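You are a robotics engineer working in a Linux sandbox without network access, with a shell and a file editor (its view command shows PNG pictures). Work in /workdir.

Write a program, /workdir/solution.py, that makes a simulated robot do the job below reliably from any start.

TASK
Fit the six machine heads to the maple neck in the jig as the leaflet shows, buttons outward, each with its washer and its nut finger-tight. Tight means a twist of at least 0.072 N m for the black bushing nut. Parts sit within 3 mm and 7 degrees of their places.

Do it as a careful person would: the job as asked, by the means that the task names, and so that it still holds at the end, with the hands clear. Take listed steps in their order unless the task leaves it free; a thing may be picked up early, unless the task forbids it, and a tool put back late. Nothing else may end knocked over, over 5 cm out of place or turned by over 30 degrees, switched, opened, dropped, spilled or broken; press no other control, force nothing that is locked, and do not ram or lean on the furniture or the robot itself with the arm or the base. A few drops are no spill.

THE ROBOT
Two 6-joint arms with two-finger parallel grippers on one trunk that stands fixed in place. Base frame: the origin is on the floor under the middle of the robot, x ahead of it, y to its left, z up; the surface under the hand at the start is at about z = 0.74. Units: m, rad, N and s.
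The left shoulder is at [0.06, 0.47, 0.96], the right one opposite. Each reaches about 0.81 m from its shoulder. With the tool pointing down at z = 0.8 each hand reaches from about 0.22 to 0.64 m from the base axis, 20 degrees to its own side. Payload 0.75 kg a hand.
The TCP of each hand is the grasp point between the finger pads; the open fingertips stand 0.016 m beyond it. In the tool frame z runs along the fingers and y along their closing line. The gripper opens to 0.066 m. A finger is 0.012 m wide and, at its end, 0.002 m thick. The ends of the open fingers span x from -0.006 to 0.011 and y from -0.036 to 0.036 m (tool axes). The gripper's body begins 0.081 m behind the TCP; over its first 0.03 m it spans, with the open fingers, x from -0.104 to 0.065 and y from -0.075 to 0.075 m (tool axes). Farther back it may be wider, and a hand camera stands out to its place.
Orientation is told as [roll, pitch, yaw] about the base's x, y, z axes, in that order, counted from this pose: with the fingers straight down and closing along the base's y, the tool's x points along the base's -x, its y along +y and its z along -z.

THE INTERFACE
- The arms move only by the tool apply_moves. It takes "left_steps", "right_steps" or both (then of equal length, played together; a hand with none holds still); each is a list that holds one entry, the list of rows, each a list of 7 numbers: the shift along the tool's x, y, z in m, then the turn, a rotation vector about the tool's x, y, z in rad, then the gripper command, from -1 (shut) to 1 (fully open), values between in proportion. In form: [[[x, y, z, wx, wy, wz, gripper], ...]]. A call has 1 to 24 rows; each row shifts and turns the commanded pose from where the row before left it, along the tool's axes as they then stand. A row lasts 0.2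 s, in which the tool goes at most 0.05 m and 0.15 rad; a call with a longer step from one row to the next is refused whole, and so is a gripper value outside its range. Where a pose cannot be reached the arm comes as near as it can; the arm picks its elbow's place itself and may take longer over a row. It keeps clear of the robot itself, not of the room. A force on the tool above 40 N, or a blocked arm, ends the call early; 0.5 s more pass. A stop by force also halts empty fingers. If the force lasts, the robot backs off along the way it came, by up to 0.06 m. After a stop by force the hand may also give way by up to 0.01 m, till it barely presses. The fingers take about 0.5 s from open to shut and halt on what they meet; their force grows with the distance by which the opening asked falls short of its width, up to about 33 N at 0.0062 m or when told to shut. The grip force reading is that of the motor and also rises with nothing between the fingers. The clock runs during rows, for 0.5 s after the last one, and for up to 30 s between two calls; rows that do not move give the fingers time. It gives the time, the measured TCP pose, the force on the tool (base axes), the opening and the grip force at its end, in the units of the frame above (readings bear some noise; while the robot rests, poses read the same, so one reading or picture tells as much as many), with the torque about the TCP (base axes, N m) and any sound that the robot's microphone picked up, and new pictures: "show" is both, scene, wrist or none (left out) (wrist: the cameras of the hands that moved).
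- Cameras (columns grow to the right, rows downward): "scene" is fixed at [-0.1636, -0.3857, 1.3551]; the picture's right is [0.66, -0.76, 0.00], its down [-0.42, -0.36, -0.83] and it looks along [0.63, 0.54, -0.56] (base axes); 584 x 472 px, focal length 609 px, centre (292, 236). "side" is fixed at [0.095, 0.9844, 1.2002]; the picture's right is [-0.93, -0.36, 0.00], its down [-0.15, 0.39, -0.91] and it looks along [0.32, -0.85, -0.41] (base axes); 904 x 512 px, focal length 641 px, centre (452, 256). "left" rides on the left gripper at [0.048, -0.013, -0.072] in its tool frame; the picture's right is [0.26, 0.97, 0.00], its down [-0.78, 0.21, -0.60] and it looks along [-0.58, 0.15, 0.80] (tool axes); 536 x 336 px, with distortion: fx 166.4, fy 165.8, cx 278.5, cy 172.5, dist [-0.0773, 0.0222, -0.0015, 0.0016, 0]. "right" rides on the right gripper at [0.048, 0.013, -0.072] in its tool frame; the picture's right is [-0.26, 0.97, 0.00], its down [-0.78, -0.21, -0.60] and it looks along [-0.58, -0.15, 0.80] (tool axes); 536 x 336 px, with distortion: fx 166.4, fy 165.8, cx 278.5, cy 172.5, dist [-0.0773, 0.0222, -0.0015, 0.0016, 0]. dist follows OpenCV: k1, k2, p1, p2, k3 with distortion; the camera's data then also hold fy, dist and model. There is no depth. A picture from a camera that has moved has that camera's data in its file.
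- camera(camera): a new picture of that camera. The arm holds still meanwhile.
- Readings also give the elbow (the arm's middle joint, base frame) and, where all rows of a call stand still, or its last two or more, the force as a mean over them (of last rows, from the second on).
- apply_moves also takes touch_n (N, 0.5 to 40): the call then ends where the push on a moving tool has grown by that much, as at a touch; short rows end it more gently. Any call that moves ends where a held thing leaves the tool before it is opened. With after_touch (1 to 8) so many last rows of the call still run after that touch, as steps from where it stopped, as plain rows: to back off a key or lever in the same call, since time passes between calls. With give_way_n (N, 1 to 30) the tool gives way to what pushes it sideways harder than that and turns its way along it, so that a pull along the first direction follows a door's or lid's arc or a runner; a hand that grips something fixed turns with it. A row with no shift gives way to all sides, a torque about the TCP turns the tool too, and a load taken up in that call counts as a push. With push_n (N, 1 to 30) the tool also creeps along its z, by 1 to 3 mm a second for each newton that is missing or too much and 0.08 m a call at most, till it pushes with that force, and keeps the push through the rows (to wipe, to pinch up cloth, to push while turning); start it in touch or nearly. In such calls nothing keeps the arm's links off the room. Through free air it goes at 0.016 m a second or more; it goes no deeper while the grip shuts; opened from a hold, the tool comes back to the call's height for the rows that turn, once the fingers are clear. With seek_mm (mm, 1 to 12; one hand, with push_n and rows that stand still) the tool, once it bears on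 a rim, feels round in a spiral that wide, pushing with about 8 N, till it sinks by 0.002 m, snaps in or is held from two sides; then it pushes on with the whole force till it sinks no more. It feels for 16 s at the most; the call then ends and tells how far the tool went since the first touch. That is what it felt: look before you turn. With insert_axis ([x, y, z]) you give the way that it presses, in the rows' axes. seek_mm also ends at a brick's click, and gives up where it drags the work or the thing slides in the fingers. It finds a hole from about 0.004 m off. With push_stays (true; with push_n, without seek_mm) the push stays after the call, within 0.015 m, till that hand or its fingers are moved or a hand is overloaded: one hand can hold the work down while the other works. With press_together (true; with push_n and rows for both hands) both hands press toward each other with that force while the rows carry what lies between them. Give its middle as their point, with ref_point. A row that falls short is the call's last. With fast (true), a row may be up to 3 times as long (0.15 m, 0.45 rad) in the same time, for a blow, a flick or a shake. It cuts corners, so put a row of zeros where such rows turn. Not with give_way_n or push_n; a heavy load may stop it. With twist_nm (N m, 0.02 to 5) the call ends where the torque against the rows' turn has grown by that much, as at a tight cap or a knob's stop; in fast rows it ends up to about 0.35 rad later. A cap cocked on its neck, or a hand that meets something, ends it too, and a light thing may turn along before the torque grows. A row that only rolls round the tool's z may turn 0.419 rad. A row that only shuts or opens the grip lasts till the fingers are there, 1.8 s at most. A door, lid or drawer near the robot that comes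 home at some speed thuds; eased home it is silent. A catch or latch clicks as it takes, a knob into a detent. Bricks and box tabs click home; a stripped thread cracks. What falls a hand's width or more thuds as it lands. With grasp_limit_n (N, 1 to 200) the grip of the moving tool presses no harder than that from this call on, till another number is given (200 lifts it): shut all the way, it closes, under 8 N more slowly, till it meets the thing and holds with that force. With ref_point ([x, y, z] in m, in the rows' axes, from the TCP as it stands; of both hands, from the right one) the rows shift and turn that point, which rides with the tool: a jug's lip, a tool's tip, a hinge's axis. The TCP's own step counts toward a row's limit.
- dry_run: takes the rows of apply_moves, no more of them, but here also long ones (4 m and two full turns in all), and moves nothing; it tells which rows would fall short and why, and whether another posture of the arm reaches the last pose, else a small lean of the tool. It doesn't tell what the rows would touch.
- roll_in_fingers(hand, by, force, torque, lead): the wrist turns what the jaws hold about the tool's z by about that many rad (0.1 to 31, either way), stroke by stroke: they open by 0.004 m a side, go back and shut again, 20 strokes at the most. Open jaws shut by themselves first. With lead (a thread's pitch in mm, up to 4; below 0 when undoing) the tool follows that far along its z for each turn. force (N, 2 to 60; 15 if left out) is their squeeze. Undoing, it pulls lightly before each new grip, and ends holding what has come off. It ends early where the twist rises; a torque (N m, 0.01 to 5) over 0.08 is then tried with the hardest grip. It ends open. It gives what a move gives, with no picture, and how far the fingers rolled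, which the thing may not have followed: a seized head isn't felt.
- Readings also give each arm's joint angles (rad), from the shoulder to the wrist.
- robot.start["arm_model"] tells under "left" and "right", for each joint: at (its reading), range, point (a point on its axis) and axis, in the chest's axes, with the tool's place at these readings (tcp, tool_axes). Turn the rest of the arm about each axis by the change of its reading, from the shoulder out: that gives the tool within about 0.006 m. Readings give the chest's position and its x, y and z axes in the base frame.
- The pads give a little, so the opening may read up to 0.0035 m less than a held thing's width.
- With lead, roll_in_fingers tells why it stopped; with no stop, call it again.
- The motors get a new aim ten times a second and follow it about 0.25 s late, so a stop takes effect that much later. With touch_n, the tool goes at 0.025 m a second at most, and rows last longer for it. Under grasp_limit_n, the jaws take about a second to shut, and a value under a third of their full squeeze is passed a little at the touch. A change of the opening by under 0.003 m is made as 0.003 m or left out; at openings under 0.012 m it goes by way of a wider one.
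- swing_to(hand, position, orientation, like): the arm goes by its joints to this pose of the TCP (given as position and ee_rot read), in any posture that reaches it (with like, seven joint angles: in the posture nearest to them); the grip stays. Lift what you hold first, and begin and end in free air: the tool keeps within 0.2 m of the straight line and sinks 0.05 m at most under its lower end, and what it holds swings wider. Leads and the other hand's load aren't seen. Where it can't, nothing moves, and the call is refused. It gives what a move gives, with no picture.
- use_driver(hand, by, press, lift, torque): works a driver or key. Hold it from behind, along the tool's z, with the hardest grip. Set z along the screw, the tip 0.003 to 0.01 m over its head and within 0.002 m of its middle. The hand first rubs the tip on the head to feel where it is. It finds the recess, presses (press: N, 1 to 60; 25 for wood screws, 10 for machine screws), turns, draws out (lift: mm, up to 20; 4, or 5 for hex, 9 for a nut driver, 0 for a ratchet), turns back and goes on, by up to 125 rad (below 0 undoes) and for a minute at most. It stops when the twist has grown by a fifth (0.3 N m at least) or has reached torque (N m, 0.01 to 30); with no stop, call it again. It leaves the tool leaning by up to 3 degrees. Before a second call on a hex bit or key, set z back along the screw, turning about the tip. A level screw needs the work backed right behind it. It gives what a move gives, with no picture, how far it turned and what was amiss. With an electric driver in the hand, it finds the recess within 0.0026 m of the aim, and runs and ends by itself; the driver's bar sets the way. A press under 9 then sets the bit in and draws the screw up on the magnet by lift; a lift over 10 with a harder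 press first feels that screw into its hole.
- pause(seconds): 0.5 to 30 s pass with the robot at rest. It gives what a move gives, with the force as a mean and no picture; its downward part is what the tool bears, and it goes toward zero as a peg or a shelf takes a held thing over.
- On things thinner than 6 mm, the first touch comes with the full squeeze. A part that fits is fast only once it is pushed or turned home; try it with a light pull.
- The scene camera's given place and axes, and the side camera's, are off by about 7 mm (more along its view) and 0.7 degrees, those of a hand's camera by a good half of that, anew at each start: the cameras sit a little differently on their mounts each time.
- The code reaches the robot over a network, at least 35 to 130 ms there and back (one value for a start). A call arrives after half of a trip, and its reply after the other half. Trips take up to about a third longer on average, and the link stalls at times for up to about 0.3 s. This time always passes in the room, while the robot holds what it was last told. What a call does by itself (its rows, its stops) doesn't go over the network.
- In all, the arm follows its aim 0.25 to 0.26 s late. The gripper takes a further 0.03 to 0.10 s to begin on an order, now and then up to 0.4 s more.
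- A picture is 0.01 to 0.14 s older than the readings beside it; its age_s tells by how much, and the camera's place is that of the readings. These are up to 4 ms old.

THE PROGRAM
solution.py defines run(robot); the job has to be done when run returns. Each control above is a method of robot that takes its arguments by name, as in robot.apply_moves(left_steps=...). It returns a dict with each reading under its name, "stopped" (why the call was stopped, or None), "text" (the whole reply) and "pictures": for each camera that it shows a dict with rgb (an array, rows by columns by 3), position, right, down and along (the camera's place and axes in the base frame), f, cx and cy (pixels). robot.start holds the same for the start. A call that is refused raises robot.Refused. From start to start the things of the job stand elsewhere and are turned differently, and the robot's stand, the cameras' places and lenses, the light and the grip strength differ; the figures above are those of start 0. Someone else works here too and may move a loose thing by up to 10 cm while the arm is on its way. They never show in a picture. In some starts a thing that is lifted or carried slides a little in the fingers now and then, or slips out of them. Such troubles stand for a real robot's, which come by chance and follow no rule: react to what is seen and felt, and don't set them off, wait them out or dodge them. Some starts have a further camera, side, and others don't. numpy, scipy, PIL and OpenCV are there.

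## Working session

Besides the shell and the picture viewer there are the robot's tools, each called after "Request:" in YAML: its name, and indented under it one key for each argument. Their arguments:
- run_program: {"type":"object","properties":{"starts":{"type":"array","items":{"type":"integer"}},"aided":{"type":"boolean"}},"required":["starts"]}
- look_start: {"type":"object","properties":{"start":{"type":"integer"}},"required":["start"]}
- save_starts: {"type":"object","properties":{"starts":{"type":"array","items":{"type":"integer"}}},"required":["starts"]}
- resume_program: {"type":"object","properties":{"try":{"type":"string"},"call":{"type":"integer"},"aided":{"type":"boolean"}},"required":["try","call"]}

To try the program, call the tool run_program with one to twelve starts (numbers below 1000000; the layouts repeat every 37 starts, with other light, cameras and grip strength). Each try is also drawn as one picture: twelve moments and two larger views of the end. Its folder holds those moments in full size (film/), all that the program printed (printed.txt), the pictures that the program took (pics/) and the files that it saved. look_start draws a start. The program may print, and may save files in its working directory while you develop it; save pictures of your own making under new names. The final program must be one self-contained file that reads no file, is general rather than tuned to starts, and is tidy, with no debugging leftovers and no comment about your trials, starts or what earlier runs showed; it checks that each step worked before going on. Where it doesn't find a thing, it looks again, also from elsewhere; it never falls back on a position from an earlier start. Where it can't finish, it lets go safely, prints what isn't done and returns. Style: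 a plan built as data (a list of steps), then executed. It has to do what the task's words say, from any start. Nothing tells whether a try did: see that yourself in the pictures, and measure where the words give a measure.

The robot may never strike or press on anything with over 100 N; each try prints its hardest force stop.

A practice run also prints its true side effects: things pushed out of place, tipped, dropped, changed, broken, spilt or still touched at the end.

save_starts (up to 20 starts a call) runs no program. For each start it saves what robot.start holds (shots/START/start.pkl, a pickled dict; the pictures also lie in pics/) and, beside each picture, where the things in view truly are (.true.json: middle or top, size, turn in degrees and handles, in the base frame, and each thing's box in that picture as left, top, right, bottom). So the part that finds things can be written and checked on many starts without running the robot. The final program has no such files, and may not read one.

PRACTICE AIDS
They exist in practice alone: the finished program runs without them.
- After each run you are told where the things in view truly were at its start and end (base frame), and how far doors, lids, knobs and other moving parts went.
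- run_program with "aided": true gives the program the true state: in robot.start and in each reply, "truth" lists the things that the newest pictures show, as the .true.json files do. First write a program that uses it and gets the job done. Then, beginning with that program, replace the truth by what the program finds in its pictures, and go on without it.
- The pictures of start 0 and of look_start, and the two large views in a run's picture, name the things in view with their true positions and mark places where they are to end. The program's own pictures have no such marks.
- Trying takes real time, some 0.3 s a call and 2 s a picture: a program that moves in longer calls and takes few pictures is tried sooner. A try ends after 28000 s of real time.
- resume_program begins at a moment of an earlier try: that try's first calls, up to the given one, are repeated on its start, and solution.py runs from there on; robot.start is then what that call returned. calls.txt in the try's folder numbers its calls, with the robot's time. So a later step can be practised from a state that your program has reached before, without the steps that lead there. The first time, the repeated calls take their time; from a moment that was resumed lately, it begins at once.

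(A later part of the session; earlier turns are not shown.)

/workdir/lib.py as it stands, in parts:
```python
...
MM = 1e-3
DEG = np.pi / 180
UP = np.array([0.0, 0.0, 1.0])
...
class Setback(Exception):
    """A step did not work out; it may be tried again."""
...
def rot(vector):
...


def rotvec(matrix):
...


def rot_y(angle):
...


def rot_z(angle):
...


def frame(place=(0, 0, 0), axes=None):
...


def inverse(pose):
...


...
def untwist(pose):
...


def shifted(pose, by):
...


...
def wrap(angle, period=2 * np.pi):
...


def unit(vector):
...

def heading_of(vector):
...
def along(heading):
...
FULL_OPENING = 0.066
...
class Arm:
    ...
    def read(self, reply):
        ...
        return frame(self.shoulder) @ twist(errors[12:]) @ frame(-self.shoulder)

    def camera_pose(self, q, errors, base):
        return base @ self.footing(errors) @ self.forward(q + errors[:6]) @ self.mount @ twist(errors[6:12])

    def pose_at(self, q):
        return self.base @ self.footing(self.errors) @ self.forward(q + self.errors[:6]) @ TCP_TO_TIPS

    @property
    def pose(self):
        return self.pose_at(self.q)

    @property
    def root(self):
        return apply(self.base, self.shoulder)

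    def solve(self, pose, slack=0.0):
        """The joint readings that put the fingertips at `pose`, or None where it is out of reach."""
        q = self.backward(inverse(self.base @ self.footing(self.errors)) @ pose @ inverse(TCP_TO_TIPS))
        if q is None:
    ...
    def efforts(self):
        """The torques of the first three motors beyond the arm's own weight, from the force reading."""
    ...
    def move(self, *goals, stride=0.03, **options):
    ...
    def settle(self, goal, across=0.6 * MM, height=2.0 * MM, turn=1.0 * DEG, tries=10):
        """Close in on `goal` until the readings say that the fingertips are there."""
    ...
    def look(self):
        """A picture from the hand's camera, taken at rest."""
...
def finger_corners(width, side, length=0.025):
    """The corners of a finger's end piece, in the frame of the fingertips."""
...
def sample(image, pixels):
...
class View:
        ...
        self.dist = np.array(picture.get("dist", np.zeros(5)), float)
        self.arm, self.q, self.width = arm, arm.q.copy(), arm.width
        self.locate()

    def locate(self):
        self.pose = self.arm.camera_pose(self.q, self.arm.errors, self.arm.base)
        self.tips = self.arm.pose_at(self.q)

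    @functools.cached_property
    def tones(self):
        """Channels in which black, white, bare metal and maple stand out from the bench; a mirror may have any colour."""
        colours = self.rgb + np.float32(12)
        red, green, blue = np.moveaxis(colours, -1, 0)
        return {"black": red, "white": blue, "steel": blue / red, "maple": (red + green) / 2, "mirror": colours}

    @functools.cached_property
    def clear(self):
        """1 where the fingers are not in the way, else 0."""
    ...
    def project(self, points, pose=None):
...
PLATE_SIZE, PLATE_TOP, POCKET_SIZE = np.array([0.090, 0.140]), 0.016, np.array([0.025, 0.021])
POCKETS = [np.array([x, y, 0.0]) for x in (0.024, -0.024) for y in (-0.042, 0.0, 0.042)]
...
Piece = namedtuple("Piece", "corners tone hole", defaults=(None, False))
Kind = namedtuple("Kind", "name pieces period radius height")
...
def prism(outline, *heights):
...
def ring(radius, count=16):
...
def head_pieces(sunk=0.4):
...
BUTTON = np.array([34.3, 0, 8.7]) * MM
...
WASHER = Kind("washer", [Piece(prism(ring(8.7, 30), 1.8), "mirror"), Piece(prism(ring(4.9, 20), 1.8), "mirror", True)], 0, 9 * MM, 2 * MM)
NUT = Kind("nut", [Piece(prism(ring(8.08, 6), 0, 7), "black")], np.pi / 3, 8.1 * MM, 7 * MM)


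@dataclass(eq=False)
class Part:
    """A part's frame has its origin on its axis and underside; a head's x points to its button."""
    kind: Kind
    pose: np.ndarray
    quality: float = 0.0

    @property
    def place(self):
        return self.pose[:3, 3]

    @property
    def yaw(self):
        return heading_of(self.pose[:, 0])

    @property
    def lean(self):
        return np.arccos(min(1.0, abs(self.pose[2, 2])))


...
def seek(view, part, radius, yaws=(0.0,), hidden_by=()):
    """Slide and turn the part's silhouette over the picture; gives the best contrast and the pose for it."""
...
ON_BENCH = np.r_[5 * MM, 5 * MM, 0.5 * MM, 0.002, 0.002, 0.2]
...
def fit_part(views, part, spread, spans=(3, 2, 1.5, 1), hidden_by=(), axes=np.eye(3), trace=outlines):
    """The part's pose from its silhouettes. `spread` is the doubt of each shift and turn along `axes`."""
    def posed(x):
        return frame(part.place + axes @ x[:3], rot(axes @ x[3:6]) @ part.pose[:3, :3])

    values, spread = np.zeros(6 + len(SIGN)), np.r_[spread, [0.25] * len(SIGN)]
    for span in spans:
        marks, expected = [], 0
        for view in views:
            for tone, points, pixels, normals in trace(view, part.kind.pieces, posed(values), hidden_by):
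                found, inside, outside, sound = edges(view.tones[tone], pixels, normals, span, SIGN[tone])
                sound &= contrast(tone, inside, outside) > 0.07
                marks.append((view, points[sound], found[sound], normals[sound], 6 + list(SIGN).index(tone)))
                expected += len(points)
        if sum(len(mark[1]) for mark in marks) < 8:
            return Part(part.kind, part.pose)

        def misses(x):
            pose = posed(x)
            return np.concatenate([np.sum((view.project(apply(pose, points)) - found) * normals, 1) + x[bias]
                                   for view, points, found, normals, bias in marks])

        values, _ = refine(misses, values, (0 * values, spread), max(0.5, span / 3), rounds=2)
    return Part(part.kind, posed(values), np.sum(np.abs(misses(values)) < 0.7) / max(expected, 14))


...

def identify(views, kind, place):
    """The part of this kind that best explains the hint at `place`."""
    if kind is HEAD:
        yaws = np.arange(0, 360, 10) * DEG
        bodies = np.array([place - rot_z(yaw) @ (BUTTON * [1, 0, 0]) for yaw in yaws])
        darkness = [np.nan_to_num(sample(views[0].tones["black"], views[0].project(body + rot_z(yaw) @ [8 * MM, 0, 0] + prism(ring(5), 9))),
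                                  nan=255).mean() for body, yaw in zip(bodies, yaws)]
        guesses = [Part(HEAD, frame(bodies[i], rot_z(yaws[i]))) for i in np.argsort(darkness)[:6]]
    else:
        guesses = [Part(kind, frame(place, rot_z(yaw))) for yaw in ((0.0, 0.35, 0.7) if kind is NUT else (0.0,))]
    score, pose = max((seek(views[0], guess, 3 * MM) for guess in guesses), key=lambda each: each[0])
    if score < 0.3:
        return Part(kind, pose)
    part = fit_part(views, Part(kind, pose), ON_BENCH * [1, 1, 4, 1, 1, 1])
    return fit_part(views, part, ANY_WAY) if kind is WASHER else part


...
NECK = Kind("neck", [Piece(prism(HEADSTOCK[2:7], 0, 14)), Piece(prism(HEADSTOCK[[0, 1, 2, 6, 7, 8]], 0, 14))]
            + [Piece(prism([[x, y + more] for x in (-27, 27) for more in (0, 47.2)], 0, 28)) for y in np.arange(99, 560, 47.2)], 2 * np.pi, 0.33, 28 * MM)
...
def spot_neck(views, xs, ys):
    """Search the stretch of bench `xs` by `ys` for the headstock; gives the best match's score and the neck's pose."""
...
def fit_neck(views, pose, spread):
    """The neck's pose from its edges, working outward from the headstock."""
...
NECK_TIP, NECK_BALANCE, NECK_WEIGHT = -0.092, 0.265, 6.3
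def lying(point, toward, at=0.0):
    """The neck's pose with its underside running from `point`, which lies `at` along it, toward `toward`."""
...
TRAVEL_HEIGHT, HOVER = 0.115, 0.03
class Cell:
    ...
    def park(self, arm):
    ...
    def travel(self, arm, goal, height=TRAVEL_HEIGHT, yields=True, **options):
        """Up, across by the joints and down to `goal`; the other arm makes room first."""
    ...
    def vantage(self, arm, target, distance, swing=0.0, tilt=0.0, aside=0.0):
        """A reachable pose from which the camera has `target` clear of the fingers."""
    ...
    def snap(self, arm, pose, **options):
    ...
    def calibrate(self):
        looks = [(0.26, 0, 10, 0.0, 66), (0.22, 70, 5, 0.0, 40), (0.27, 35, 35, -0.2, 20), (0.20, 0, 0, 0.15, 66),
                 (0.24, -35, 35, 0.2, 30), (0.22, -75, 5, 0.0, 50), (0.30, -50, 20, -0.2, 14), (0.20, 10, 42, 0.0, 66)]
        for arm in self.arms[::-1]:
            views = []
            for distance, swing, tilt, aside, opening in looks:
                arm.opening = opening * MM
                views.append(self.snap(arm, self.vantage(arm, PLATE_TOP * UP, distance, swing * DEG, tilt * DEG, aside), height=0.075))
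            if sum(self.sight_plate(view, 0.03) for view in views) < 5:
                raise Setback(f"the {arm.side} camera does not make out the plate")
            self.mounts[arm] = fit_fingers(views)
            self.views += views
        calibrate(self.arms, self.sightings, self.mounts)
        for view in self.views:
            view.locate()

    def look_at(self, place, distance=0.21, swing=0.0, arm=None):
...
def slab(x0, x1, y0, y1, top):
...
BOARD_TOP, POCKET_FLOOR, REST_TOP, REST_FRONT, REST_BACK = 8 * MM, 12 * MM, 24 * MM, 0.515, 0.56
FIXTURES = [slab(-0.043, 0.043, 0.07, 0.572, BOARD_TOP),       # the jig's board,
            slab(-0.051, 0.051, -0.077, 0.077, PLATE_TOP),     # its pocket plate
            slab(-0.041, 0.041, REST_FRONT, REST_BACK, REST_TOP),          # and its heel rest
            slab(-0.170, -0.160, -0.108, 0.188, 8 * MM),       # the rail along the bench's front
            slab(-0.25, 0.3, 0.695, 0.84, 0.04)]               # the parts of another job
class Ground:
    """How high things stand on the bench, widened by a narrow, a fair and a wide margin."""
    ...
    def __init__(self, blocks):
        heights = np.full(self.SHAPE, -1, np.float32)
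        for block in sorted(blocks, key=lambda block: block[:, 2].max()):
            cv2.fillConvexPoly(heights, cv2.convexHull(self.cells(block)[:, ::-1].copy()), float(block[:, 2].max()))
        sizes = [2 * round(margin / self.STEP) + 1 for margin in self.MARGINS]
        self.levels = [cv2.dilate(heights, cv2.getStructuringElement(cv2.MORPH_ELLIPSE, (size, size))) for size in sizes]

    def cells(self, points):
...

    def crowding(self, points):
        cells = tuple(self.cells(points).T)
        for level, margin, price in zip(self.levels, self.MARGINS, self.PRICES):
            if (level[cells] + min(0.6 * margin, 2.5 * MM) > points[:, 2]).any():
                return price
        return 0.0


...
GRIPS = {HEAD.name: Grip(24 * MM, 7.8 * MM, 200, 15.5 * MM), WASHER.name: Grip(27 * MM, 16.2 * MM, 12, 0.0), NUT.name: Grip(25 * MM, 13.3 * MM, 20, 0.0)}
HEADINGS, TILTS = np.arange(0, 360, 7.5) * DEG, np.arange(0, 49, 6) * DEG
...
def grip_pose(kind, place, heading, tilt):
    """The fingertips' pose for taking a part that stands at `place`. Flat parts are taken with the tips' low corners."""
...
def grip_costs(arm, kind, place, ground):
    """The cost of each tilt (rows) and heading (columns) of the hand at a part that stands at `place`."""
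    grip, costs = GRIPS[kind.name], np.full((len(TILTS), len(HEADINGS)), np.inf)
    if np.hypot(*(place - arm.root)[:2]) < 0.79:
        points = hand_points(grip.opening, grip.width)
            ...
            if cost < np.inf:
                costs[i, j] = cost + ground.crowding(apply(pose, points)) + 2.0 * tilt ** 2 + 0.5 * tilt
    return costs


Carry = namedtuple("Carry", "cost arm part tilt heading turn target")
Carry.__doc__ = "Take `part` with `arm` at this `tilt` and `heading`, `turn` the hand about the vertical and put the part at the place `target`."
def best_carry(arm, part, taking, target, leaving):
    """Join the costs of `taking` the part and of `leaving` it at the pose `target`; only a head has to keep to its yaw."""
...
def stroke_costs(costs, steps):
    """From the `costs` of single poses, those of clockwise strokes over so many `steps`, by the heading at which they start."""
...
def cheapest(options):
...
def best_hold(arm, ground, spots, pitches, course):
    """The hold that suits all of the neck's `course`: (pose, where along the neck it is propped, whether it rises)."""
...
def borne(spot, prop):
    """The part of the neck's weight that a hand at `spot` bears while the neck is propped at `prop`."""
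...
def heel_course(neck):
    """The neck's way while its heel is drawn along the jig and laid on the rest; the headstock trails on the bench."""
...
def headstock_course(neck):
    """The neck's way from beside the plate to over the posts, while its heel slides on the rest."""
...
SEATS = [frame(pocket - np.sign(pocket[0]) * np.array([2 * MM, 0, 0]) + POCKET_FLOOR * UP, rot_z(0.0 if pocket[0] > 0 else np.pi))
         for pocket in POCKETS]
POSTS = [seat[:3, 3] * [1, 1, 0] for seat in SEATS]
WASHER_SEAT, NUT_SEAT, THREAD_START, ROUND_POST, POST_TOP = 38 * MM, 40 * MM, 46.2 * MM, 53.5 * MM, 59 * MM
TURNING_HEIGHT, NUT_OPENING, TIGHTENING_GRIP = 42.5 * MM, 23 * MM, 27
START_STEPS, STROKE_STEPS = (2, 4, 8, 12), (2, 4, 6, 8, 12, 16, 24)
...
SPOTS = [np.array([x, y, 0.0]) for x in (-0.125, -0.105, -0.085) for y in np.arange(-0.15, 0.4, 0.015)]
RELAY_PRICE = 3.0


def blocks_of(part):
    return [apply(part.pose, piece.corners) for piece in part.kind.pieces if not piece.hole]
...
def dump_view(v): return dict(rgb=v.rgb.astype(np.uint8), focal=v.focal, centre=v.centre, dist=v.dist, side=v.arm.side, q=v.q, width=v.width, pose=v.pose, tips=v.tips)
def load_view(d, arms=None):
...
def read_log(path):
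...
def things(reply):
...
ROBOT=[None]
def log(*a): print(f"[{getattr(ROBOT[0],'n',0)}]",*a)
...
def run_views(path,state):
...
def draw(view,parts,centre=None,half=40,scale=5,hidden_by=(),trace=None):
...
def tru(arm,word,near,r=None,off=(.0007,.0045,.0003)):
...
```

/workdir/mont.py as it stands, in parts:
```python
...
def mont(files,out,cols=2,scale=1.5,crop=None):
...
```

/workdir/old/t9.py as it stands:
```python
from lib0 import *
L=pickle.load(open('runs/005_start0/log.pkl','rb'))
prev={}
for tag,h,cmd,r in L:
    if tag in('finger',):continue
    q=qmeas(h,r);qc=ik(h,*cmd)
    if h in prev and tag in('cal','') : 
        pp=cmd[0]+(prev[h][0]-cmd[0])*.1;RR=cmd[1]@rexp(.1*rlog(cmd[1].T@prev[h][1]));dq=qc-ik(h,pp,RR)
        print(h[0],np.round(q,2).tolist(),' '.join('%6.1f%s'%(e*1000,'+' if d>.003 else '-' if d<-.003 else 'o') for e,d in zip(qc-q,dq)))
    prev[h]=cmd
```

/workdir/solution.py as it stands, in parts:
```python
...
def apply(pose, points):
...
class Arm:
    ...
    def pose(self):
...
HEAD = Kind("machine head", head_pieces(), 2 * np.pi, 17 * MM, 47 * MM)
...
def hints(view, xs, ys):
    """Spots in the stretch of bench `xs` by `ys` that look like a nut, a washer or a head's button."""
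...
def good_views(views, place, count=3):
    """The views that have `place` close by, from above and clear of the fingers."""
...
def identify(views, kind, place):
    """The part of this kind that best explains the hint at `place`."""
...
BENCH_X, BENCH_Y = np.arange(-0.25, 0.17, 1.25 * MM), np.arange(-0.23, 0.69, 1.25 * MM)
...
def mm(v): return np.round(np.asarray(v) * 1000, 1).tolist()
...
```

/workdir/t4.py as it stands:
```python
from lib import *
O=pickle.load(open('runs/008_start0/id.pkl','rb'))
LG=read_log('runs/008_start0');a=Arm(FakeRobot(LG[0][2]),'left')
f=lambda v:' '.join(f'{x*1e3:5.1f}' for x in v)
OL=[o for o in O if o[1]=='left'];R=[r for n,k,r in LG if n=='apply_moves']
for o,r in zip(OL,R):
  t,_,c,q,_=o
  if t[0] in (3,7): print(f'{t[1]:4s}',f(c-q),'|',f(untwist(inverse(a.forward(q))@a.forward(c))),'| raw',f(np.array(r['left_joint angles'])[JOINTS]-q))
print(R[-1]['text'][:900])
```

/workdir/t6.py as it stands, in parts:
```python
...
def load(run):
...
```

```bash
cd /workdir && timeout 500 python3 t6.py runs/009_start32 runs/009_start12 runs/009_start7 2>&1 | cut -c1-100; python3 - <<'EOF'
import json,glob,numpy as np
for s in (6,20,32,12):
    T=json.load(open(glob.glob(f'/workdir/shots/{s}/pics/*scene*.true.json')[0]));T=T['things'] if isinstance(T,dict) else T
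    print(s,[(t['centre'],t.get('tilt')) for t in T if 'washer' in t['name'] and t['centre'][2]>.7425])
EOF
```

```text
runs/009_start32 18 12.537437915802002
e head 1.00 [-140.4, 549.0, -0.3] 0 [-2.6, -3.1, -1.1] 0
e head 0.98 [-73.5, 209.3, 0.9] 0 [-4.2, -3.3, -2.3] 0
e head 0.96 [-145.4, 461.3, 0.3] 0 [-2.5, -3.0, -1.6] 1
e head 0.95 [-124.2, 103.9, 0.8] 0 [-4.6, -3.3, -2.2] 0
e head 0.95 [-89.4, 554.9, -0.1] 0 [-1.8, -3.1, -1.3] 0
e head 0.93 [-56.7, 366.7, -0.6] 0 [-4.0, -4.2, -0.8] 0
nut 1.00 [112.7, -99.2, -0.3] 0 -
nut 0.98 [-118.7, 261.1, -0.2] 0 [-3.6, -3.1, -1.1] 0
nut 0.95 [-119.6, -20.6, -0.3] 0 -
nut 0.95 [-85.8, -151.7, -0.3] 0 -
nut 0.94 [-81.7, 19.4, -0.4] 0 [-5.5, -3.6, -0.9] -2
nut 0.86 [-60.1, 285.6, -0.6] 0 [-4.0, -4.1, -0.7] 0
washer 1.00 [-119.3, 43.8, 0.1] 1 [-5.6, -2.8, -1.0] 0
washer 1.00 [-120.5, -61.4, -0.2] 1 [-5.2, -2.6, -0.6] 0
washer 1.00 [-132.3, -145.3, -0.3] 1 [-6.1, -2.6, -0.6] 0
washer 1.00 [-187.8, 223.6, 0.0] 2 [-3.8, -2.1, -0.9] 0
washer 1.00 [-123.8, -100.2, -0.3] 1 [-6.2, -2.8, -0.6] 0
washer 0.78 [-164.8, 124.8, 3.4] 3 [-2.6, -6.4, 3.7] 0
runs/009_start12 17 12.549559116363525
e head 0.96 [-112.2, 370.2, 1.2] 0 [-1.9, 2.1, -2.2] 0
e head 0.95 [-139.3, 461.0, 0.6] 0 [-1.3, 2.1, -1.6] 0
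e head 0.94 [-75.2, 258.1, 0.5] 0 [-0.6, 1.6, -1.5] 0
e head 0.89 [-114.6, 172.8, 0.3] 0 [-0.9, 2.1, -1.3] 0
e head 0.71 [-139.2, 578.5, 1.1] 0 [-0.9, 1.7, -2.1] 1
nut 1.00 [-125.5, -130.3, -0.3] 0 -
nut 0.97 [-158.9, 388.9, -0.5] 0 [-1.4, 1.9, -0.5] -1
nut 0.94 [-104.5, 96.3, 0.4] 0 -
nut 0.94 [-174.7, -140.8, -0.0] 0 [-0.1, 1.6, -1.0] -1
nut 0.90 [-116.5, 40.8, -0.0] 0 [-1.1, 2.0, -1.0] 0
nut 0.90 [-198.6, -13.9, -0.3] 0 -
washer 1.00 [-84.5, -67.6, -0.5] 1 [-0.2, 1.4, -0.0] 0
washer 0.99 [-93.7, -27.5, 0.1] 2 [-1.0, 1.3, -0.6] 0
washer 0.97 [-48.1, -146.8, -0.8] 3 [-0.6, 2.6, 0.3] 0
washer 0.97 [-167.0, 195.7, 0.4] 4 [-0.5, 2.1, -0.9] 0
washer 0.93 [-188.5, 240.8, 0.8] 6 [-1.0, 2.0, -1.3] 0
washer 0.92 [-166.3, 54.0, 7.3] 2 [-0.4, 1.8, 0.2] 0
runs/009_start7 13 11.793684244155884
e head 0.93 [-153.7, 473.8, -0.3] 0 [-3.1, -1.3, -0.4] 1
e head 0.74 [-57.9, 653.4, -0.0] 0 [-3.1, -1.1, -0.8] 2
nut 1.00 [-42.0, -139.8, -0.2] 0 -
nut 1.00 [-159.1, 228.7, -0.1] 0 [-2.5, -0.3, -0.7] 1
nut 0.96 [-81.5, 165.1, 0.7] 0 [-1.0, 0.2, -1.4] 1
nut 0.95 [-96.1, 16.4, 0.1] 0 [-1.4, -0.0, -0.8] 1
nut 0.92 [-89.7, -96.3, 0.0] 0 -
washer 0.99 [-122.2, -141.3, -0.2] 2 [-1.3, -0.4, -0.1] 0
washer 0.96 [-181.4, -1.5, 0.3] 1 [-2.0, -0.1, -0.6] 0
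washer 0.93 [-123.8, -23.0, -0.3] 3 [-1.7, -0.7, 0.0] 0
washer 0.91 [-122.3, 50.4, -0.2] 1 [-1.2, -0.1, -0.1] 0
washer 0.88 [-126.1, 162.5, 0.3] 2 [-1.3, -0.2, -0.5] 0
washer 0.86 [-80.3, 229.4, -1.5] 1 [-2.2, -1.0, 1.3] 0
6 [([0.345, 0.089, 0.746], 42)]
20 [([0.238, -0.095, 0.745], 32)]
32 [([0.299, 0.176, 0.749], 0)]
12 [([0.346, -0.041, 0.749], 0)]
```

```bash
cd /workdir && cat t9.py; grep -n "def run" -A22 runs/009_start7/solution.py | tail -24; python3 - <<'EOF'
from t6 import *
V,base,T=load('runs/009_start7')
print(len(V))
for t in T:
    if 'head' in t['name'] or 'nut' in t['name']:
        c=apply(base,t['centre']);g=good_views(V,c*[1,1,0]);print(t['name'][-4:],mm(c),t['yaw'],len(g),[round(((v.pose[:3,3]-c)[2]/np.sum((v.pose[:3,3]-c)**2)),1) for v in g])
H=sorted((h for v in V for h in hints(v,BENCH_X,BENCH_Y) if h[1] is HEAD),key=lambda h:-h[0])
for s,k,p in H[:25]:
    g=good_views(V,p)
    q=identify(g,k,p) if g else None
    print(round(s,2),mm(p),q and (round(q.quality,2),mm(q.place)))
EOF
```

```text
from t6 import *
ims=[]
for run in sys.argv[1:]:
    V,base,T=load(run);xs=np.arange(-.27,.3,.001);ys=np.arange(-.25,.78,.001)
    G=np.stack(np.meshgrid(xs,ys,[0.],indexing='ij'),-1)[:,:,0];best=np.zeros(G.shape[:2]);im=np.zeros(G.shape,np.uint8)
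    for v in V:
        r=v.pose[:3,3]-G;m=r[...,2]/(r*r).sum(-1)*(v.from_above(v.clear,xs,ys,.004)>0)*(-r@v.pose[:3,2]>.02)*(1+.5*(V.index(v)>=16))
        k=m>best;im[k]=v.from_above(v.rgb,xs,ys,.004)[k];best=np.maximum(best,m)
    for y in np.arange(-.2,.8,.1):im[:8,int((y-ys[0])*1000)]=255
    for x in np.arange(-.2,.3,.1):im[int((x-xs[0])*1000),:8]=255
    ims.append(im[::-1,::-1])
mont(ims,'v/a.png',2,.8)
683:def run(robot):
684-    robot=Recorder(robot);c=Cell(robot);c.find_jig();c.calibrate();L,R=c.arms
685-    V=[dump_view(s[0]) for s in c.sightings];n=len(V)
686-    near=apply(L.base,[.29,0,0])[0]
687-    spots=[(near,.64),(-.04,.6),(.04,.42),(near,.44),(near,.25),(.04,.22),(near,.07),(near,-.12),(.04,-.12)]
688-    for x,y in spots:
689-        P=np.array([x,y,0]);a=c.nearer(P);a.opening=FULL_OPENING
690-        V.append(dump_view(c.snap(a,c.vantage(a,P,.23),height=.1)))
691-    pickle.dump(dict(views=V,cal=[(a.errors,a.base) for a in c.arms]),open('survey.pkl','wb'))
692-    J=inverse(L.base);print('jig',mm(J[:3,3]),round(heading_of(J[:,0])/DEG,1),n)
25
head [-48.5, 642.4, 22.8] -127.0 1 [np.float64(4.6)]
head [-127.5, 297.3, 22.8] -166.0 1 [np.float64(1.7)]
head [-107.5, 391.3, 22.8] -26.0 2 [np.float64(1.9), np.float64(1.8)]
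head [-190.5, 298.3, 22.8] -79.0 0 []
head [-172.5, 469.3, 22.8] 102.0 3 [np.float64(2.7), np.float64(2.0), np.float64(1.9)]
head [-113.5, 501.3, 22.8] -8.0 1 [np.float64(2.0)]
 nut [-97.5, 16.3, 2.8] 179.0 3 [np.float64(3.7), np.float64(3.6), np.float64(3.6)]
 nut [-161.5, 228.3, 2.8] -155.0 2 [np.float64(2.6), np.float64(2.3)]
 nut [-82.5, 165.3, 2.8] -150.0 3 [np.float64(3.5), np.float64(2.0), np.float64(1.9)]
0.45 [-35.0, 632.5, 0.0] (np.float64(0.74), [-57.9, 653.4, -0.0])
0.43 [163.8, -165.0, 0.0] (0.0, [169.7, -201.8, 0.0])
0.43 [-186.2, 467.5, 0.0] (np.float64(0.93), [-153.7, 473.8, -0.3])
0.42 [162.5, 138.8, 0.0] (0.0, [148.8, 169.0, 0.0])
0.38 [162.5, 130.0, 0.0] (0.0, [166.5, 161.8, 0.0])
0.38 [-33.7, 631.3, 0.0] (np.float64(0.78), [-57.9, 653.4, -0.1])
0.35 [-36.2, 43.8, 0.0] (0.0, [-1.5, 38.8, 0.0])
0.35 [-188.7, 472.5, 0.0] (np.float64(0.93), [-153.7, 473.8, -0.3])
0.35 [-35.0, 58.8, 0.0] (np.float64(0.1), [-55.0, 34.0, 0.9])
0.34 [-37.5, -38.7, 0.0] (0.0, [-3.2, -38.7, 0.0])
0.34 [-36.2, 0.0, 0.0] (0.0, [-51.4, 31.7, 0.0])
0.34 [-36.2, 42.5, 0.0] (0.0, [-1.9, 40.5, 0.0])
0.33 [-36.2, 63.8, 0.0] (0.0, [-55.4, 36.0, 0.0])
0.33 [-36.2, 57.5, 0.0] (0.0, [-56.3, 33.2, 0.0])
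0.33 [-36.2, 48.8, 0.0] (0.0, [-3.0, 38.0, 0.0])
0.33 [-36.2, 63.8, 0.0] (0.0, [-55.4, 36.0, 0.0])
0.33 [-37.5, 11.3, 0.0] (0.0, [-51.6, 41.0, 0.0])
0.33 [-36.2, -62.5, 0.0] (0.0, [-55.3, -36.2, 0.0])
0.32 [-36.2, -65.0, 0.0] (0.0, [-55.4, -35.3, 0.0])
0.32 [-36.2, -38.7, 0.0] (0.0, [-3.9, -38.7, 0.0])
0.32 [-37.5, 38.8, 0.0] (0.0, [-5.2, 40.8, 0.0])
0.32 [-35.0, 62.5, 0.0] (np.float64(0.1), [-55.3, 34.3, 0.8])
0.31 [-36.2, 0.0, 0.0] (0.0, [-51.4, 31.7, 0.0])
0.31 [-33.7, 71.3, 0.0] (0.0, [-53.8, 43.0, 0.0])
0.31 [-36.2, -3.7, 0.0] (0.0, [-6.5, 10.4, 0.0])
```

```bash
cd /workdir && cat t18.py; cat t17.py; grep -n "def run" -B2 -A16 runs/016_start0/solution.py | tail -20; cut -c1-170 runs/016_start0/printed.txt | head -70
```

```text
from lib import *
J=np.load('v/jigs.npy');S=pickle.load(open('shots/0/start.pkl','rb'))
neck=Part(NECK,frame(REST_TOP*UP))
def windows(ok):
    best=run=0
    for o in list(ok)*2:
        run=run+1 if o else 0;best=max(best,run)
    return max(0,min(best,len(ok))-1)
H=np.arange(0,360,2.5)*DEG
for s in [7,17,36,27,25,9,23,31,22,5,11,33,0]:
    j={25:[.56,0],27:[.565,0],7:[.6135,-.044],17:[.565,-.047],36:[.562,.011]}.get(s,J[s]);out=[]
    arms=[Arm(FakeRobot(S),x) for x in('left','right')]
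    for a in arms:a.base=frame([-j[0],-j[1],-.74])
    for k,post in enumerate(POSTS):
        blocks=FIXTURES+blocks_of(neck)+[b for i,se in enumerate(SEATS) if i!=k for b in blocks_of(Part(HEAD,se))]+blocks_of(Part(HEAD,SEATS[k]))[:3]
        G=Ground(blocks);a=min(arms,key=lambda a:np.linalg.norm(a.root-post));res=[]
        for t in np.arange(0,55,3)*DEG:
            def ok(h,lim):
                p=frame(post+(.0425+TIP_HALF*np.sin(t))*UP+TIP_HALF*(np.cos(t)-max(0,1-t/(28*DEG)))*along(h),hand_axes(h,t));q=a.solve(p)
                return q is not None and q[2]>lim and G.crowding(apply(p,hand_points(.023,.013)))<9
            res.append((windows([ok(h,.55) for h in H])*2.5,windows([ok(h,.36) for h in H])*2.5,round(t/DEG)))
        b=max(res,key=lambda r:(min(r[0],125),-r[2]));out.append(f"{np.hypot(*(a.root-post)[:2]):.3f}:{b[0]:.0f}/{b[1]:.0f}@{b[2]}")
    print(s,*out)
import json,glob,numpy as np
J=np.load('v/jigs.npy');print(J.shape)
for s in range(37):
    seen={}
    for f in glob.glob(f'shots/{s}/pics/*.true.json'):
        T=json.load(open(f));T=T['things'] if isinstance(T,dict) else T
        for t in T: seen[tuple(t['centre'])]=t
    odd=[(t['name'].split()[-1],t['centre'],t['tilt'],t['foot_top_z']) for t in seen.values() if t['tilt']>1 or t['foot_top_z'][0]>0.7405]
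    if odd: print(s,odd)
1413-    job.loose=[Part(K[k],p) for k,p in d['loose']];job.fitted={k:Part(K[k[0]],p) for k,p in d['fitted'].items()};job.neck=None if d['neck'] is None else Part(NECK,d['neck']);job.parked={a for a in job.arms if a.side in d['parked']}
1414-    return job
1415:def run(robot):
1416-    j=load_state(record(robot),'/workdir/runs/011_start0/heads.pkl')
1417-    j.neck=Part(NECK,frame([.128,-.014,0]))
1418-    try:
1419-        j.rest_heel();save_state(j,'rested');robot.camera(camera='side')
1420-        j.lower_neck();save_state(j,'lowered')
1421-    except Setback as e:log('SETBACK',e)
1422-    robot.camera(camera='side')
[4] neck 0.79 [128.9, -15.1, -0.6, -0.8, -7.4, -3.8] 1.0
[4] hold 0.14 0.44 0 0
[6] hover [0.3, 0.7, -0.8, 0.5, -0.1, -1.4] 0.87
[10] gripped 50.0 [-1.2, -0.2, -2.2]
[11]   carried [1.2, -0.1, -1.0] [0.4, -1.8, -5.3] [ 0.2  4.8 -0.1] 19 50.0 None
[12]   carried [-0.0, 0.3, 0.4] [1.8, -1.7, -7.9] [ 0.3  4.8 -0.1] 18 50.0 None
[13]   carried [-1.3, -1.4, -0.6] [2.8, 1.0, -6.4] [-0.   5.1  2.3] 10 50.0 None
[14]   carried [2.0, -0.2, 0.7] [-0.9, -0.3, -4.1] [ 0.4  4.  -0. ] 13 50.0 None
[15]   carried [-0.0, 0.7, 0.7] [1.6, 0.6, -0.9] [ 0.5 -0.2 -0.2] 1 50.0 None
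[20] neck 0.7 [97.1, 122.9, 4.7, 51.4, 17.6, 230.5] 0.95
[20] saved rested
[20] hold 0.37 0.17 20 0
[22] hover [-0.3, 1.2, 0.0, -1.6, 0.4, 1.9] 0.96
[26] gripped 44.3 [-0.7, 0.3, -1.9]
[29]   carried [0.7, -0.3, -0.1] [4.5, 5.7, 2.6] [-0.3  4.1 -0.3] 15 44.3 None
[30]   carried [0.7, 1.5, -1.9] [11.6, 4.8, 0.8] [0.3 4.8 0.2] 15 44.3 None
[31]   seen [96.5, 124.4, 71.3, -104.2, -11.9, 232.0] expected [-0.8, -1.0, -0.7] 0.71
[32]   carried [-0.1, -0.8, 0.3] [-2.3, -5.0, -6.6] [0.  4.3 0.4] 13 44.3 None
[33]   seen [-2.3, 123.4, 76.0, -120.2, 10.4, -0.2] expected [-1.0, 0.1, -0.7] 0.97
[34]   carried [-1.3, 1.8, -0.7] [-1.7, 0.6, 5.0] [0.  0.1 2.2] 11 44.3 None
[34] saved over
[35]   seen [1.2, 1.2, 75.5, -89.1, -0.5, 9.3] expected [1.6, -0.6, -0.1] 0.89
[40] 0.07 heel [-4.0, 558.9, 25.7] [0.3, -0.4, 0.8] [0.2 5.  1.6] None
[41]   seen [-0.2, -0.4, 70.9, -79.7, 0.5, 6.7] expected [-0.3, -0.0, 0.8] 0.92
[44] 0.066 heel [-4.0, 557.8, 26.3] [0.2, -0.4, 0.9] [-0.3  0.2  0.4] None
[45]   seen [-0.9, -0.3, 65.8, -72.8, -5.2, 3.4] expected [-0.6, 0.0, -1.7] 0.88
[47] 0.066 heel [-2.7, 558.2, 25.0] [-0.0, -0.1, -0.6] [-0.   1.2  0.5] None
[48]   seen [0.2, 0.1, 65.0, -69.4, -5.3, 6.5] expected [0.2, 0.2, -0.2] 0.89
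[49] 0.056 heel [-3.3, 558.7, 26.2] [0.1, -0.0, -0.2] [0.2 0.2 2.1] None
[50]   seen [0.1, -0.3, 54.9, -48.9, 2.5, 5.7] expected [0.1, -0.3, -0.9] 0.89
[51] 0.05 heel [-3.2, 559.0, 27.5] [-0.2, -0.9, 1.0] [0.1 0.2 0.1] None
[52]   seen [-0.2, -0.7, 49.3, -39.1, 0.6, 4.8] expected [0.2, 0.1, -1.5] 0.93
[53] 0.04 heel [-2.9, 558.8, 27.4] [-1.3, 1.2, -1.2] [0.2 0.2 1.5] None
[54]   seen [-0.8, 1.1, 38.2, -24.2, -0.8, 6.7] expected [0.3, -0.1, 0.1] 0.79
[55] 0.03 heel [-4.5, 561.0, 24.6] [-0.1, 0.8, -0.2] [-0.1  0.4  1.9] None
[56]   seen [0.5, 0.7, 30.3, -7.6, -5.7, 8.7] expected [0.5, -0.0, 0.8] 0.83
[57] 0.021 heel [-4.4, 560.7, 26.0] [2.6, -0.8, 4.3] [-0.4 -2.3  1.3] None
[58]   seen [1.7, -1.3, 25.6, 6.8, -8.7, 3.9] expected [-0.7, -0.4, -0.5] 0.77
[62]   seen [1.5, -1.3, 25.8, 5.7, -14.7, 3.9] expected [1.5, -1.3, 1.8] 0.77
[62] saved lowered
```

```bash
cd /workdir && cat > t19.py <<'EOF'
from lib import *
from mont import mont
V,L=run_views('runs/011_start0','runs/011_start0/heads.pkl')
print(sorted(V))
TIGHT=np.r_[.6*MM,.6*MM,.15*MM,.005,.005,.03]
K=HEAD._replace(pieces=head_pieces(3.9));ims=[]
for k,n in enumerate((22,48,76,105,125,156)):
    hi=V[n];lo=V[max(m for m in V if m<n)];s=SEATS[k]
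    row=[]
    for name,h in [('ok',np.eye(4)),('z-4',frame([0,0,-.004])),('z-2',frame([0,0,-.002])),('ry+',frame([0,0,-.002],rot_y(.16))),('ry-',frame([0,0,-.002],rot_y(-.16))),('rx+',frame([0,0,-.002],rot([.19,0,0]))),('rx-',frame([0,0,-.002],rot([-.19,0,0])))]:
        p=fit_part([lo,hi],Part(K,s@h),TIGHT,(2,1.5,1));row.append(f'{name} {p.quality:.2f}')
        if name=='ok':ims+=[draw(lo,[p],half=60,scale=3),draw(hi,[p],half=60,scale=3)]
    print(k,*row)
mont(ims,'v/a.png',4,1)
EOF
python3 t19.py
```

```text
[3, 8, 12, 18, 20, 22, 25, 30, 34, 44, 46, 48, 51, 56, 60, 72, 74, 76, 79, 84, 88, 101, 103, 105, 108, 113, 117, 121, 123, 125, 128, 133, 137, 152, 154, 156, 161, 162]
0 ok 0.63 z-4 0.42 z-2 0.68 ry+ 0.32 ry- 0.28 rx+ 0.21 rx- 0.29
1 ok 0.70 z-4 0.62 z-2 0.73 ry+ 0.41 ry- 0.38 rx+ 0.33 rx- 0.52
2 ok 0.83 z-4 0.60 z-2 0.79 ry+ 0.56 ry- 0.49 rx+ 0.35 rx- 0.53
3 ok 0.73 z-4 0.54 z-2 0.71 ry+ 0.28 ry- 0.30 rx+ 0.51 rx- 0.41
4 ok 0.76 z-4 0.61 z-2 0.77 ry+ 0.45 ry- 0.31 rx+ 0.68 rx- 0.52
5 ok 0.81 z-4 0.71 z-2 0.80 ry+ 0.47 ry- 0.72 rx+ 0.59 rx- 0.64
```

View /workdir/v/a.png

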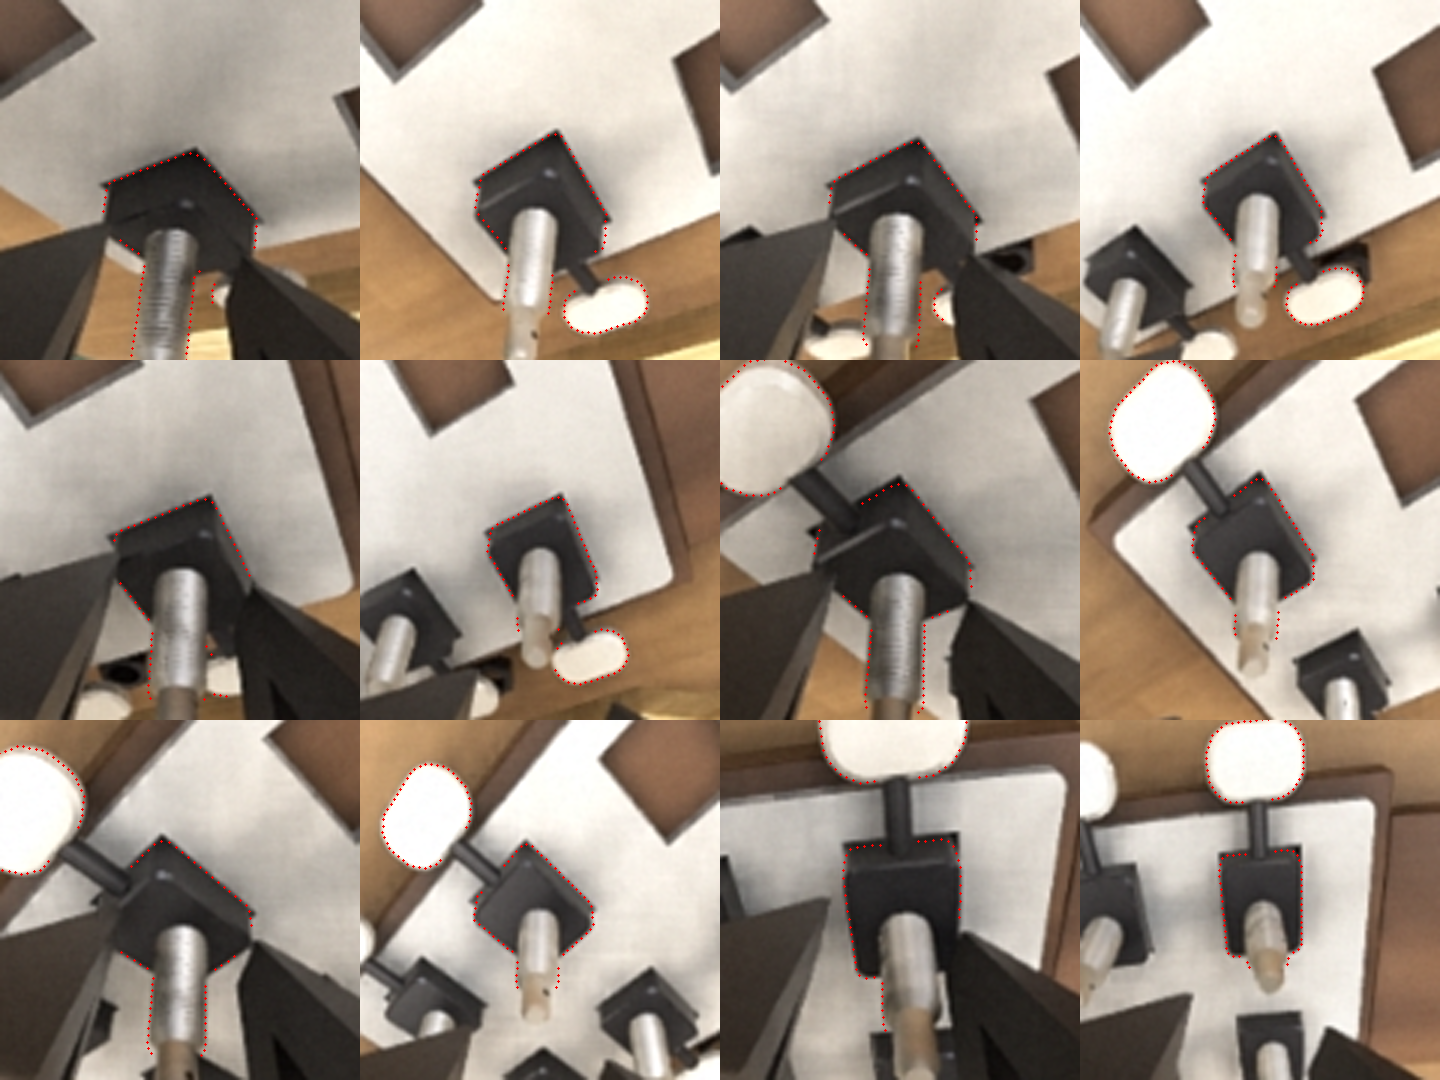

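```bash
cd /workdir && rm -rf src_bak2 && cp -r src src_bak2 && python3 - <<'EOF'
import re
def sub(path, old, new, count=1):
    s=open(path).read(); assert s.count(old)>=1,(path,old); open(path,'w').write(s.replace(old,new) if count==0 else s.replace(old,new,count))

# view: tones are cached for a few views only
sub('src/c_view.py','''    @functools.cached_property
    def tones(self):''','''    @property
    @functools.lru_cache(maxsize=6)
    def tones(self):''')

# parts: surfaces
sub('src/d_parts.py','''    quality: float = 0.0
''','''    quality: float = 0.0
    floor: float = 0.0              # the height of what it lies on
''')
sub('src/d_parts.py','''    @property
    def lean(self):
        return np.arccos(min(1.0, abs(self.pose[2, 2])))
''','''    @property
    def leans(self):
        return self.pose[2, 2] < np.cos(15 * DEG)
''')
s=open('src/d_parts.py').read()
s=s[:s.index('def identify(')]+'''def resting_places(view, kind, spot, ground):
    """Where the line of sight to the hint at `spot` meets the bench or something that a part may lie on."""
    ray = view.pose[:3, 3] - spot - HINT_HEIGHTS[kind.name] * UP
    for floor in ground.floors:
        place = spot + ray * floor / ray[2]
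        if ground.top(place)[0] - MM < floor < ground.top(place, 1)[0] + MM:
            yield place


def identify(views, kind, place):
    """The part of this kind that best explains the hint at `place`."""
    if kind is HEAD:
        yaws = np.arange(0, 360, 10) * DEG
        bodies = np.array([place - rot_z(yaw) @ (BUTTON * [1, 0, 0]) for yaw in yaws])
        darkness = [np.nan_to_num(sample(views[0].tones["black"], views[0].project(body + rot_z(yaw) @ [8 * MM, 0, 0] + prism(ring(5), 9))),
                                  nan=255).mean() for body, yaw in zip(bodies, yaws)]
        guesses = [Part(HEAD, frame(bodies[i], rot_z(yaws[i]))) for i in np.argsort(darkness)[:6]]
    else:
        guesses = [Part(kind, frame(place, rot_z(yaw))) for yaw in ((0.0, 0.35, 0.7) if kind is NUT else (0.0,))]
    score, pose = max((seek(views[0], guess, 3 * MM) for guess in guesses), key=lambda each: each[0])
    if score < 0.3:
        return Part(kind, pose)
    part = fit_part(views, Part(kind, pose), ON_BENCH * [1, 1, 3, 1, 1, 1])
    return Part(kind, part.pose, part.quality, place[2])


def leaning_washer(views, y, side):
    """The washer that best fits leaning on this `side` of the rail near `y`."""
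    def posed(angle):
        return frame([RAIL_X + side * (RAIL_HALF + RAIL_TOP / np.tan(angle) - 8.7 * MM * np.cos(angle)), y, 8.7 * MM * np.sin(angle)], rot_y(side * angle))

    score, pose = max((seek(views[0], Part(WASHER, posed(angle * DEG)), 4 * MM) for angle in (30, 37, 44, 52)), key=lambda each: each[0])
    return fit_part(views, Part(WASHER, pose), np.r_[2 * MM, 4 * MM, MM, 0.03, 0.1, 0.1]) if score > 0.3 else Part(WASHER, pose)


def find_parts(views, xs, ys, ground):
    """All heads, washers and nuts that the views show in the stretch of bench `xs` by `ys`."""
    tried, parts = [], []
    found = [(*hint, view) for view in views for hint in hints(view, xs, ys)]
    for _, kind, spot, view in sorted(found, key=lambda hint: -hint[0]):
        for place in resting_places(view, kind, spot, ground):
            seen_by = good_views(views, place)
            if seen_by and not any(kind is other and np.linalg.norm(place - known) < 6 * MM for other, known in tried):
                tried.append((kind, place))
                parts.append(identify(seen_by, kind, place))
                if kind is WASHER and abs(place[0] - RAIL_X) < 18 * MM and RAIL_Y[0] < place[1] < RAIL_Y[1]:
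                    parts += [leaning_washer(seen_by, place[1], side) for side in (-1, 1)]
    kept = []
    for part in sorted(parts, key=lambda part: (part.kind is not HEAD, 0.05 * part.leans - part.quality)):
        taken = [(other.place, 0.8 * other.kind.radius) for other in kept]
        taken += [(apply(other.pose, BUTTON), 8 * MM) for other in kept if other.kind is HEAD]
        if part.quality > 0.62 and all(np.hypot(*(part.place - spot)[:2]) > radius + 4 * MM for spot, radius in taken):
            kept.append(part)
    return kept
'''
s=s.replace('''NUT = Kind("nut", [Piece(prism(ring(8.08, 6), 0, 7), "black")], np.pi / 3, 8.1 * MM, 7 * MM)
''','''NUT = Kind("nut", [Piece(prism(ring(8.08, 6), 0, 7), "black")], np.pi / 3, 8.1 * MM, 7 * MM)
HINT_HEIGHTS = {HEAD.name: 8 * MM, WASHER.name: 1 * MM, NUT.name: 3.5 * MM}
RAIL_X, RAIL_Y, RAIL_HALF, RAIL_TOP = -0.165, (-0.108, 0.188), 5 * MM, 8 * MM
''')
s=s.replace('''    return Part(part.kind, posed(values), np.sum(np.abs(misses(values)) < 0.7) / max(expected, 14))''','''    return Part(part.kind, posed(values), np.sum(np.abs(misses(values)) < 0.7) / max(expected, 14), part.floor)''')
s=s.replace('''            return Part(part.kind, part.pose)

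        def misses''','''            return Part(part.kind, part.pose, 0.0, part.floor)

        def misses''')
open('src/d_parts.py','w').write(s)

sub('src/f_plan.py','''            slab(-0.170, -0.160, -0.108, 0.188, 8 * MM),       # the rail along the bench's front''','''            slab(RAIL_X - RAIL_HALF, RAIL_X + RAIL_HALF, *RAIL_Y, RAIL_TOP),       # the rail along the bench's front''')
sub('src/f_plan.py','''        heights = np.full(self.SHAPE, -1, np.float32)''','''        heights, self.floors = np.zeros(self.SHAPE, np.float32), (0.0, RAIL_TOP, PLATE_TOP, WASHER_SEAT)''')
sub('src/f_plan.py','''        self.levels = [cv2.dilate(heights, cv2.getStructuringElement(cv2.MORPH_ELLIPSE, (size, size))) for size in sizes]
''','''        self.levels = [heights] + [cv2.dilate(heights, cv2.getStructuringElement(cv2.MORPH_ELLIPSE, (size, size))) for size in sizes]
''')
sub('src/f_plan.py','''    def crowding(self, points):
        cells = tuple(self.cells(points).T)
        for level, margin, price in zip(self.levels, self.MARGINS, self.PRICES):
            if (level[cells] + min(0.6 * margin, 2.5 * MM) > points[:, 2]).any():
                return price
        return 0.0
''','''    def top(self, points, widened=0):
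        return self.levels[widened][tuple(self.cells(np.atleast_2d(points)).T)]

    def crowding(self, points, floor=0.0):
        """The price of having the hand's `points` near things that stand out above `floor`."""
        cells = tuple(self.cells(points).T)
        for level, margin, price in zip(self.levels[1:], self.MARGINS, self.PRICES):
            if (level[cells] > np.maximum(floor + MM, points[:, 2] - min(0.6 * margin, 2.5 * MM))).any():
                return price
        return 0.0
''')
sub('src/f_plan.py','ground.crowding(apply(pose, points)) + 2.0','ground.crowding(apply(pose, points), place[2]) + 2.0')
sub('src/f_plan.py','''Carry = namedtuple(''','''def foothold(part):
    """The place at which the part is taken: a washer that leans on the rail is taken clear of the rail."""
    x, y, _ = part.place
    return np.array([RAIL_X + np.sign(x - RAIL_X) * 13.5 * MM if part.leans and part.kind is WASHER else x, y, part.floor])


def taking_costs(arm, part, ground):
    """Like `grip_costs`; at a flat part both fingertips have to find something to stand on."""
    place, costs = foothold(part), grip_costs(arm, part.kind, foothold(part), ground)
    if part.kind is not HEAD:
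        sideways = np.array([along(heading + np.pi / 2) for heading in HEADINGS]) * GRIPS[part.kind.name].opening / 2
        costs[:, np.minimum(ground.top(place + sideways, 1), ground.top(place - sideways, 1)) < part.floor - MM] += 6.0
        costs += (part.leans or part.floor > 0) * 3.0 * TILTS[:, None] + part.leans * 8.0 * np.abs(np.sin(HEADINGS))
    return costs


Carry = namedtuple(''')
sub('src/f_plan.py','''FIXTURES = [''','''WASHER_SEAT, NUT_SEAT, THREAD_START, ROUND_POST, POST_TOP = 38 * MM, 40 * MM, 46.2 * MM, 53.5 * MM, 59 * MM
FIXTURES = [''')
sub('src/e_cell.py','''        for view in self.views:
            view.locate()
''','''        for view in self.views:
            view.locate()
''')
sub('src/e_cell.py','''        for arm in self.arms[::-1]:
            views = []''','''        self.sightings, self.views = [], []
        for arm in self.arms[::-1]:
            views = []''')
EOF
cat > src/g_job.py <<'EOF'

# ------------------------------------------------------------------------------------ finding and carrying

SEATS = [frame(pocket - np.sign(pocket[0]) * np.array([2 * MM, 0, 0]) + POCKET_FLOOR * UP, rot_z(0.0 if pocket[0] > 0 else np.pi))
         for pocket in POCKETS]
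POSTS = [seat[:3, 3] * [1, 1, 0] for seat in SEATS]
MISSEATED = [frame([0, 0, 4 * MM])] + [frame(2 * MM * UP + 1.5 * MM * along(way), rot(-0.17 * along(way + np.pi / 2))) for way in np.arange(4) * np.pi / 2]
SURVEY = [(-0.13, 0.6), (-0.13, 0.44), (0.05, 0.4), (-0.13, 0.28), (0.05, 0.18), (-0.13, 0.12), (-0.13, -0.02), (-0.11, -0.14), (0.06, -0.12)]
BENCH_X, BENCH_Y = np.arange(-0.25, 0.17, 1.25 * MM), np.arange(-0.23, 0.69, 1.25 * MM)
SPOTS = [np.array([x, y, 0.0]) for x in (-0.125, -0.105, -0.085) for y in np.arange(-0.15, 0.4, 0.015)]
RELAY_PRICE = 3.0


def blocks_of(part):
    return [apply(part.pose, piece.corners) for piece in part.kind.pieces if not piece.hole]


def apart(a, b):
    return np.hypot(*(a - b)[:2])


def lowest_tip(arm):
    return min(apply(arm.pose, finger_corners(arm.width, side)[:4])[:, 2].min() for side in (-1, 1))


def hand_heading(pose):
    return heading_of(np.cross(pose[:3, 1], UP))


def tilt_index(pose):
    return np.abs(TILTS - np.arccos(min(1.0, -pose[2, 2]))).argmin()


class Job(Cell):
    """What is known of the parts, and the steps that fit them."""

    def __init__(self, robot):
        super().__init__(robot)
        self.loose, self.fitted, self.neck = [], {}, None
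        self.hand = None            # the arm that holds a small part, the part and its pose in the fingers
        self.trail = []             # the way that the hand has come with the neck
        self.misses = []            # the places and headings of grips that failed

    def ground(self, *without):
        trunk = apply(self.arms[0].base, slab(-0.1, 0.175, -0.7, 0.7, 0.84))
        parts = [part for part in [*self.loose, *self.fitted.values(), self.neck] if part and part not in without]
        return Ground(FIXTURES + [trunk] + [block for part in parts for block in blocks_of(part)])

    def lacking(self, kind):
        return len(POSTS) - sum(part.kind is kind for part in [*self.loose, *self.fitted.values()])

    def loose_in(self, views, ys):
        seen = find_parts(views, BENCH_X, ys, self.ground(*self.loose, *self.fitted.values()))
        return [part for part in seen if all(apart(part.place, done.place) > 0.013 for done in self.fitted.values())]

    def survey(self, kinds=(HEAD, WASHER, NUT)):
        """Look over the bench, and again from elsewhere while parts of these kinds are lacking."""
        views, self.views = self.views, []
        for shift, swing in ((0.0, 0.0), (0.07, 0.6), (-0.04, -0.6)):
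            views += [self.look_at([x, y + shift, 0], swing=swing) for x, y in SURVEY]
            if self.neck is None:
                self.find_neck(views)
            self.loose = self.loose_in(views, BENCH_Y)
            log('survey', [self.lacking(kind) for kind in (HEAD, WASHER, NUT)], [(p.kind.name[-4:], mm(p.place), round(p.quality, 2), 'leans' * int(p.leans)) for p in self.loose])
            dump_views(views)
            if all(self.lacking(kind) <= 0 for kind in kinds):
                return

    def look_round(self, place):
        """Look again at the bench round `place`, and take what is seen there for what was known."""
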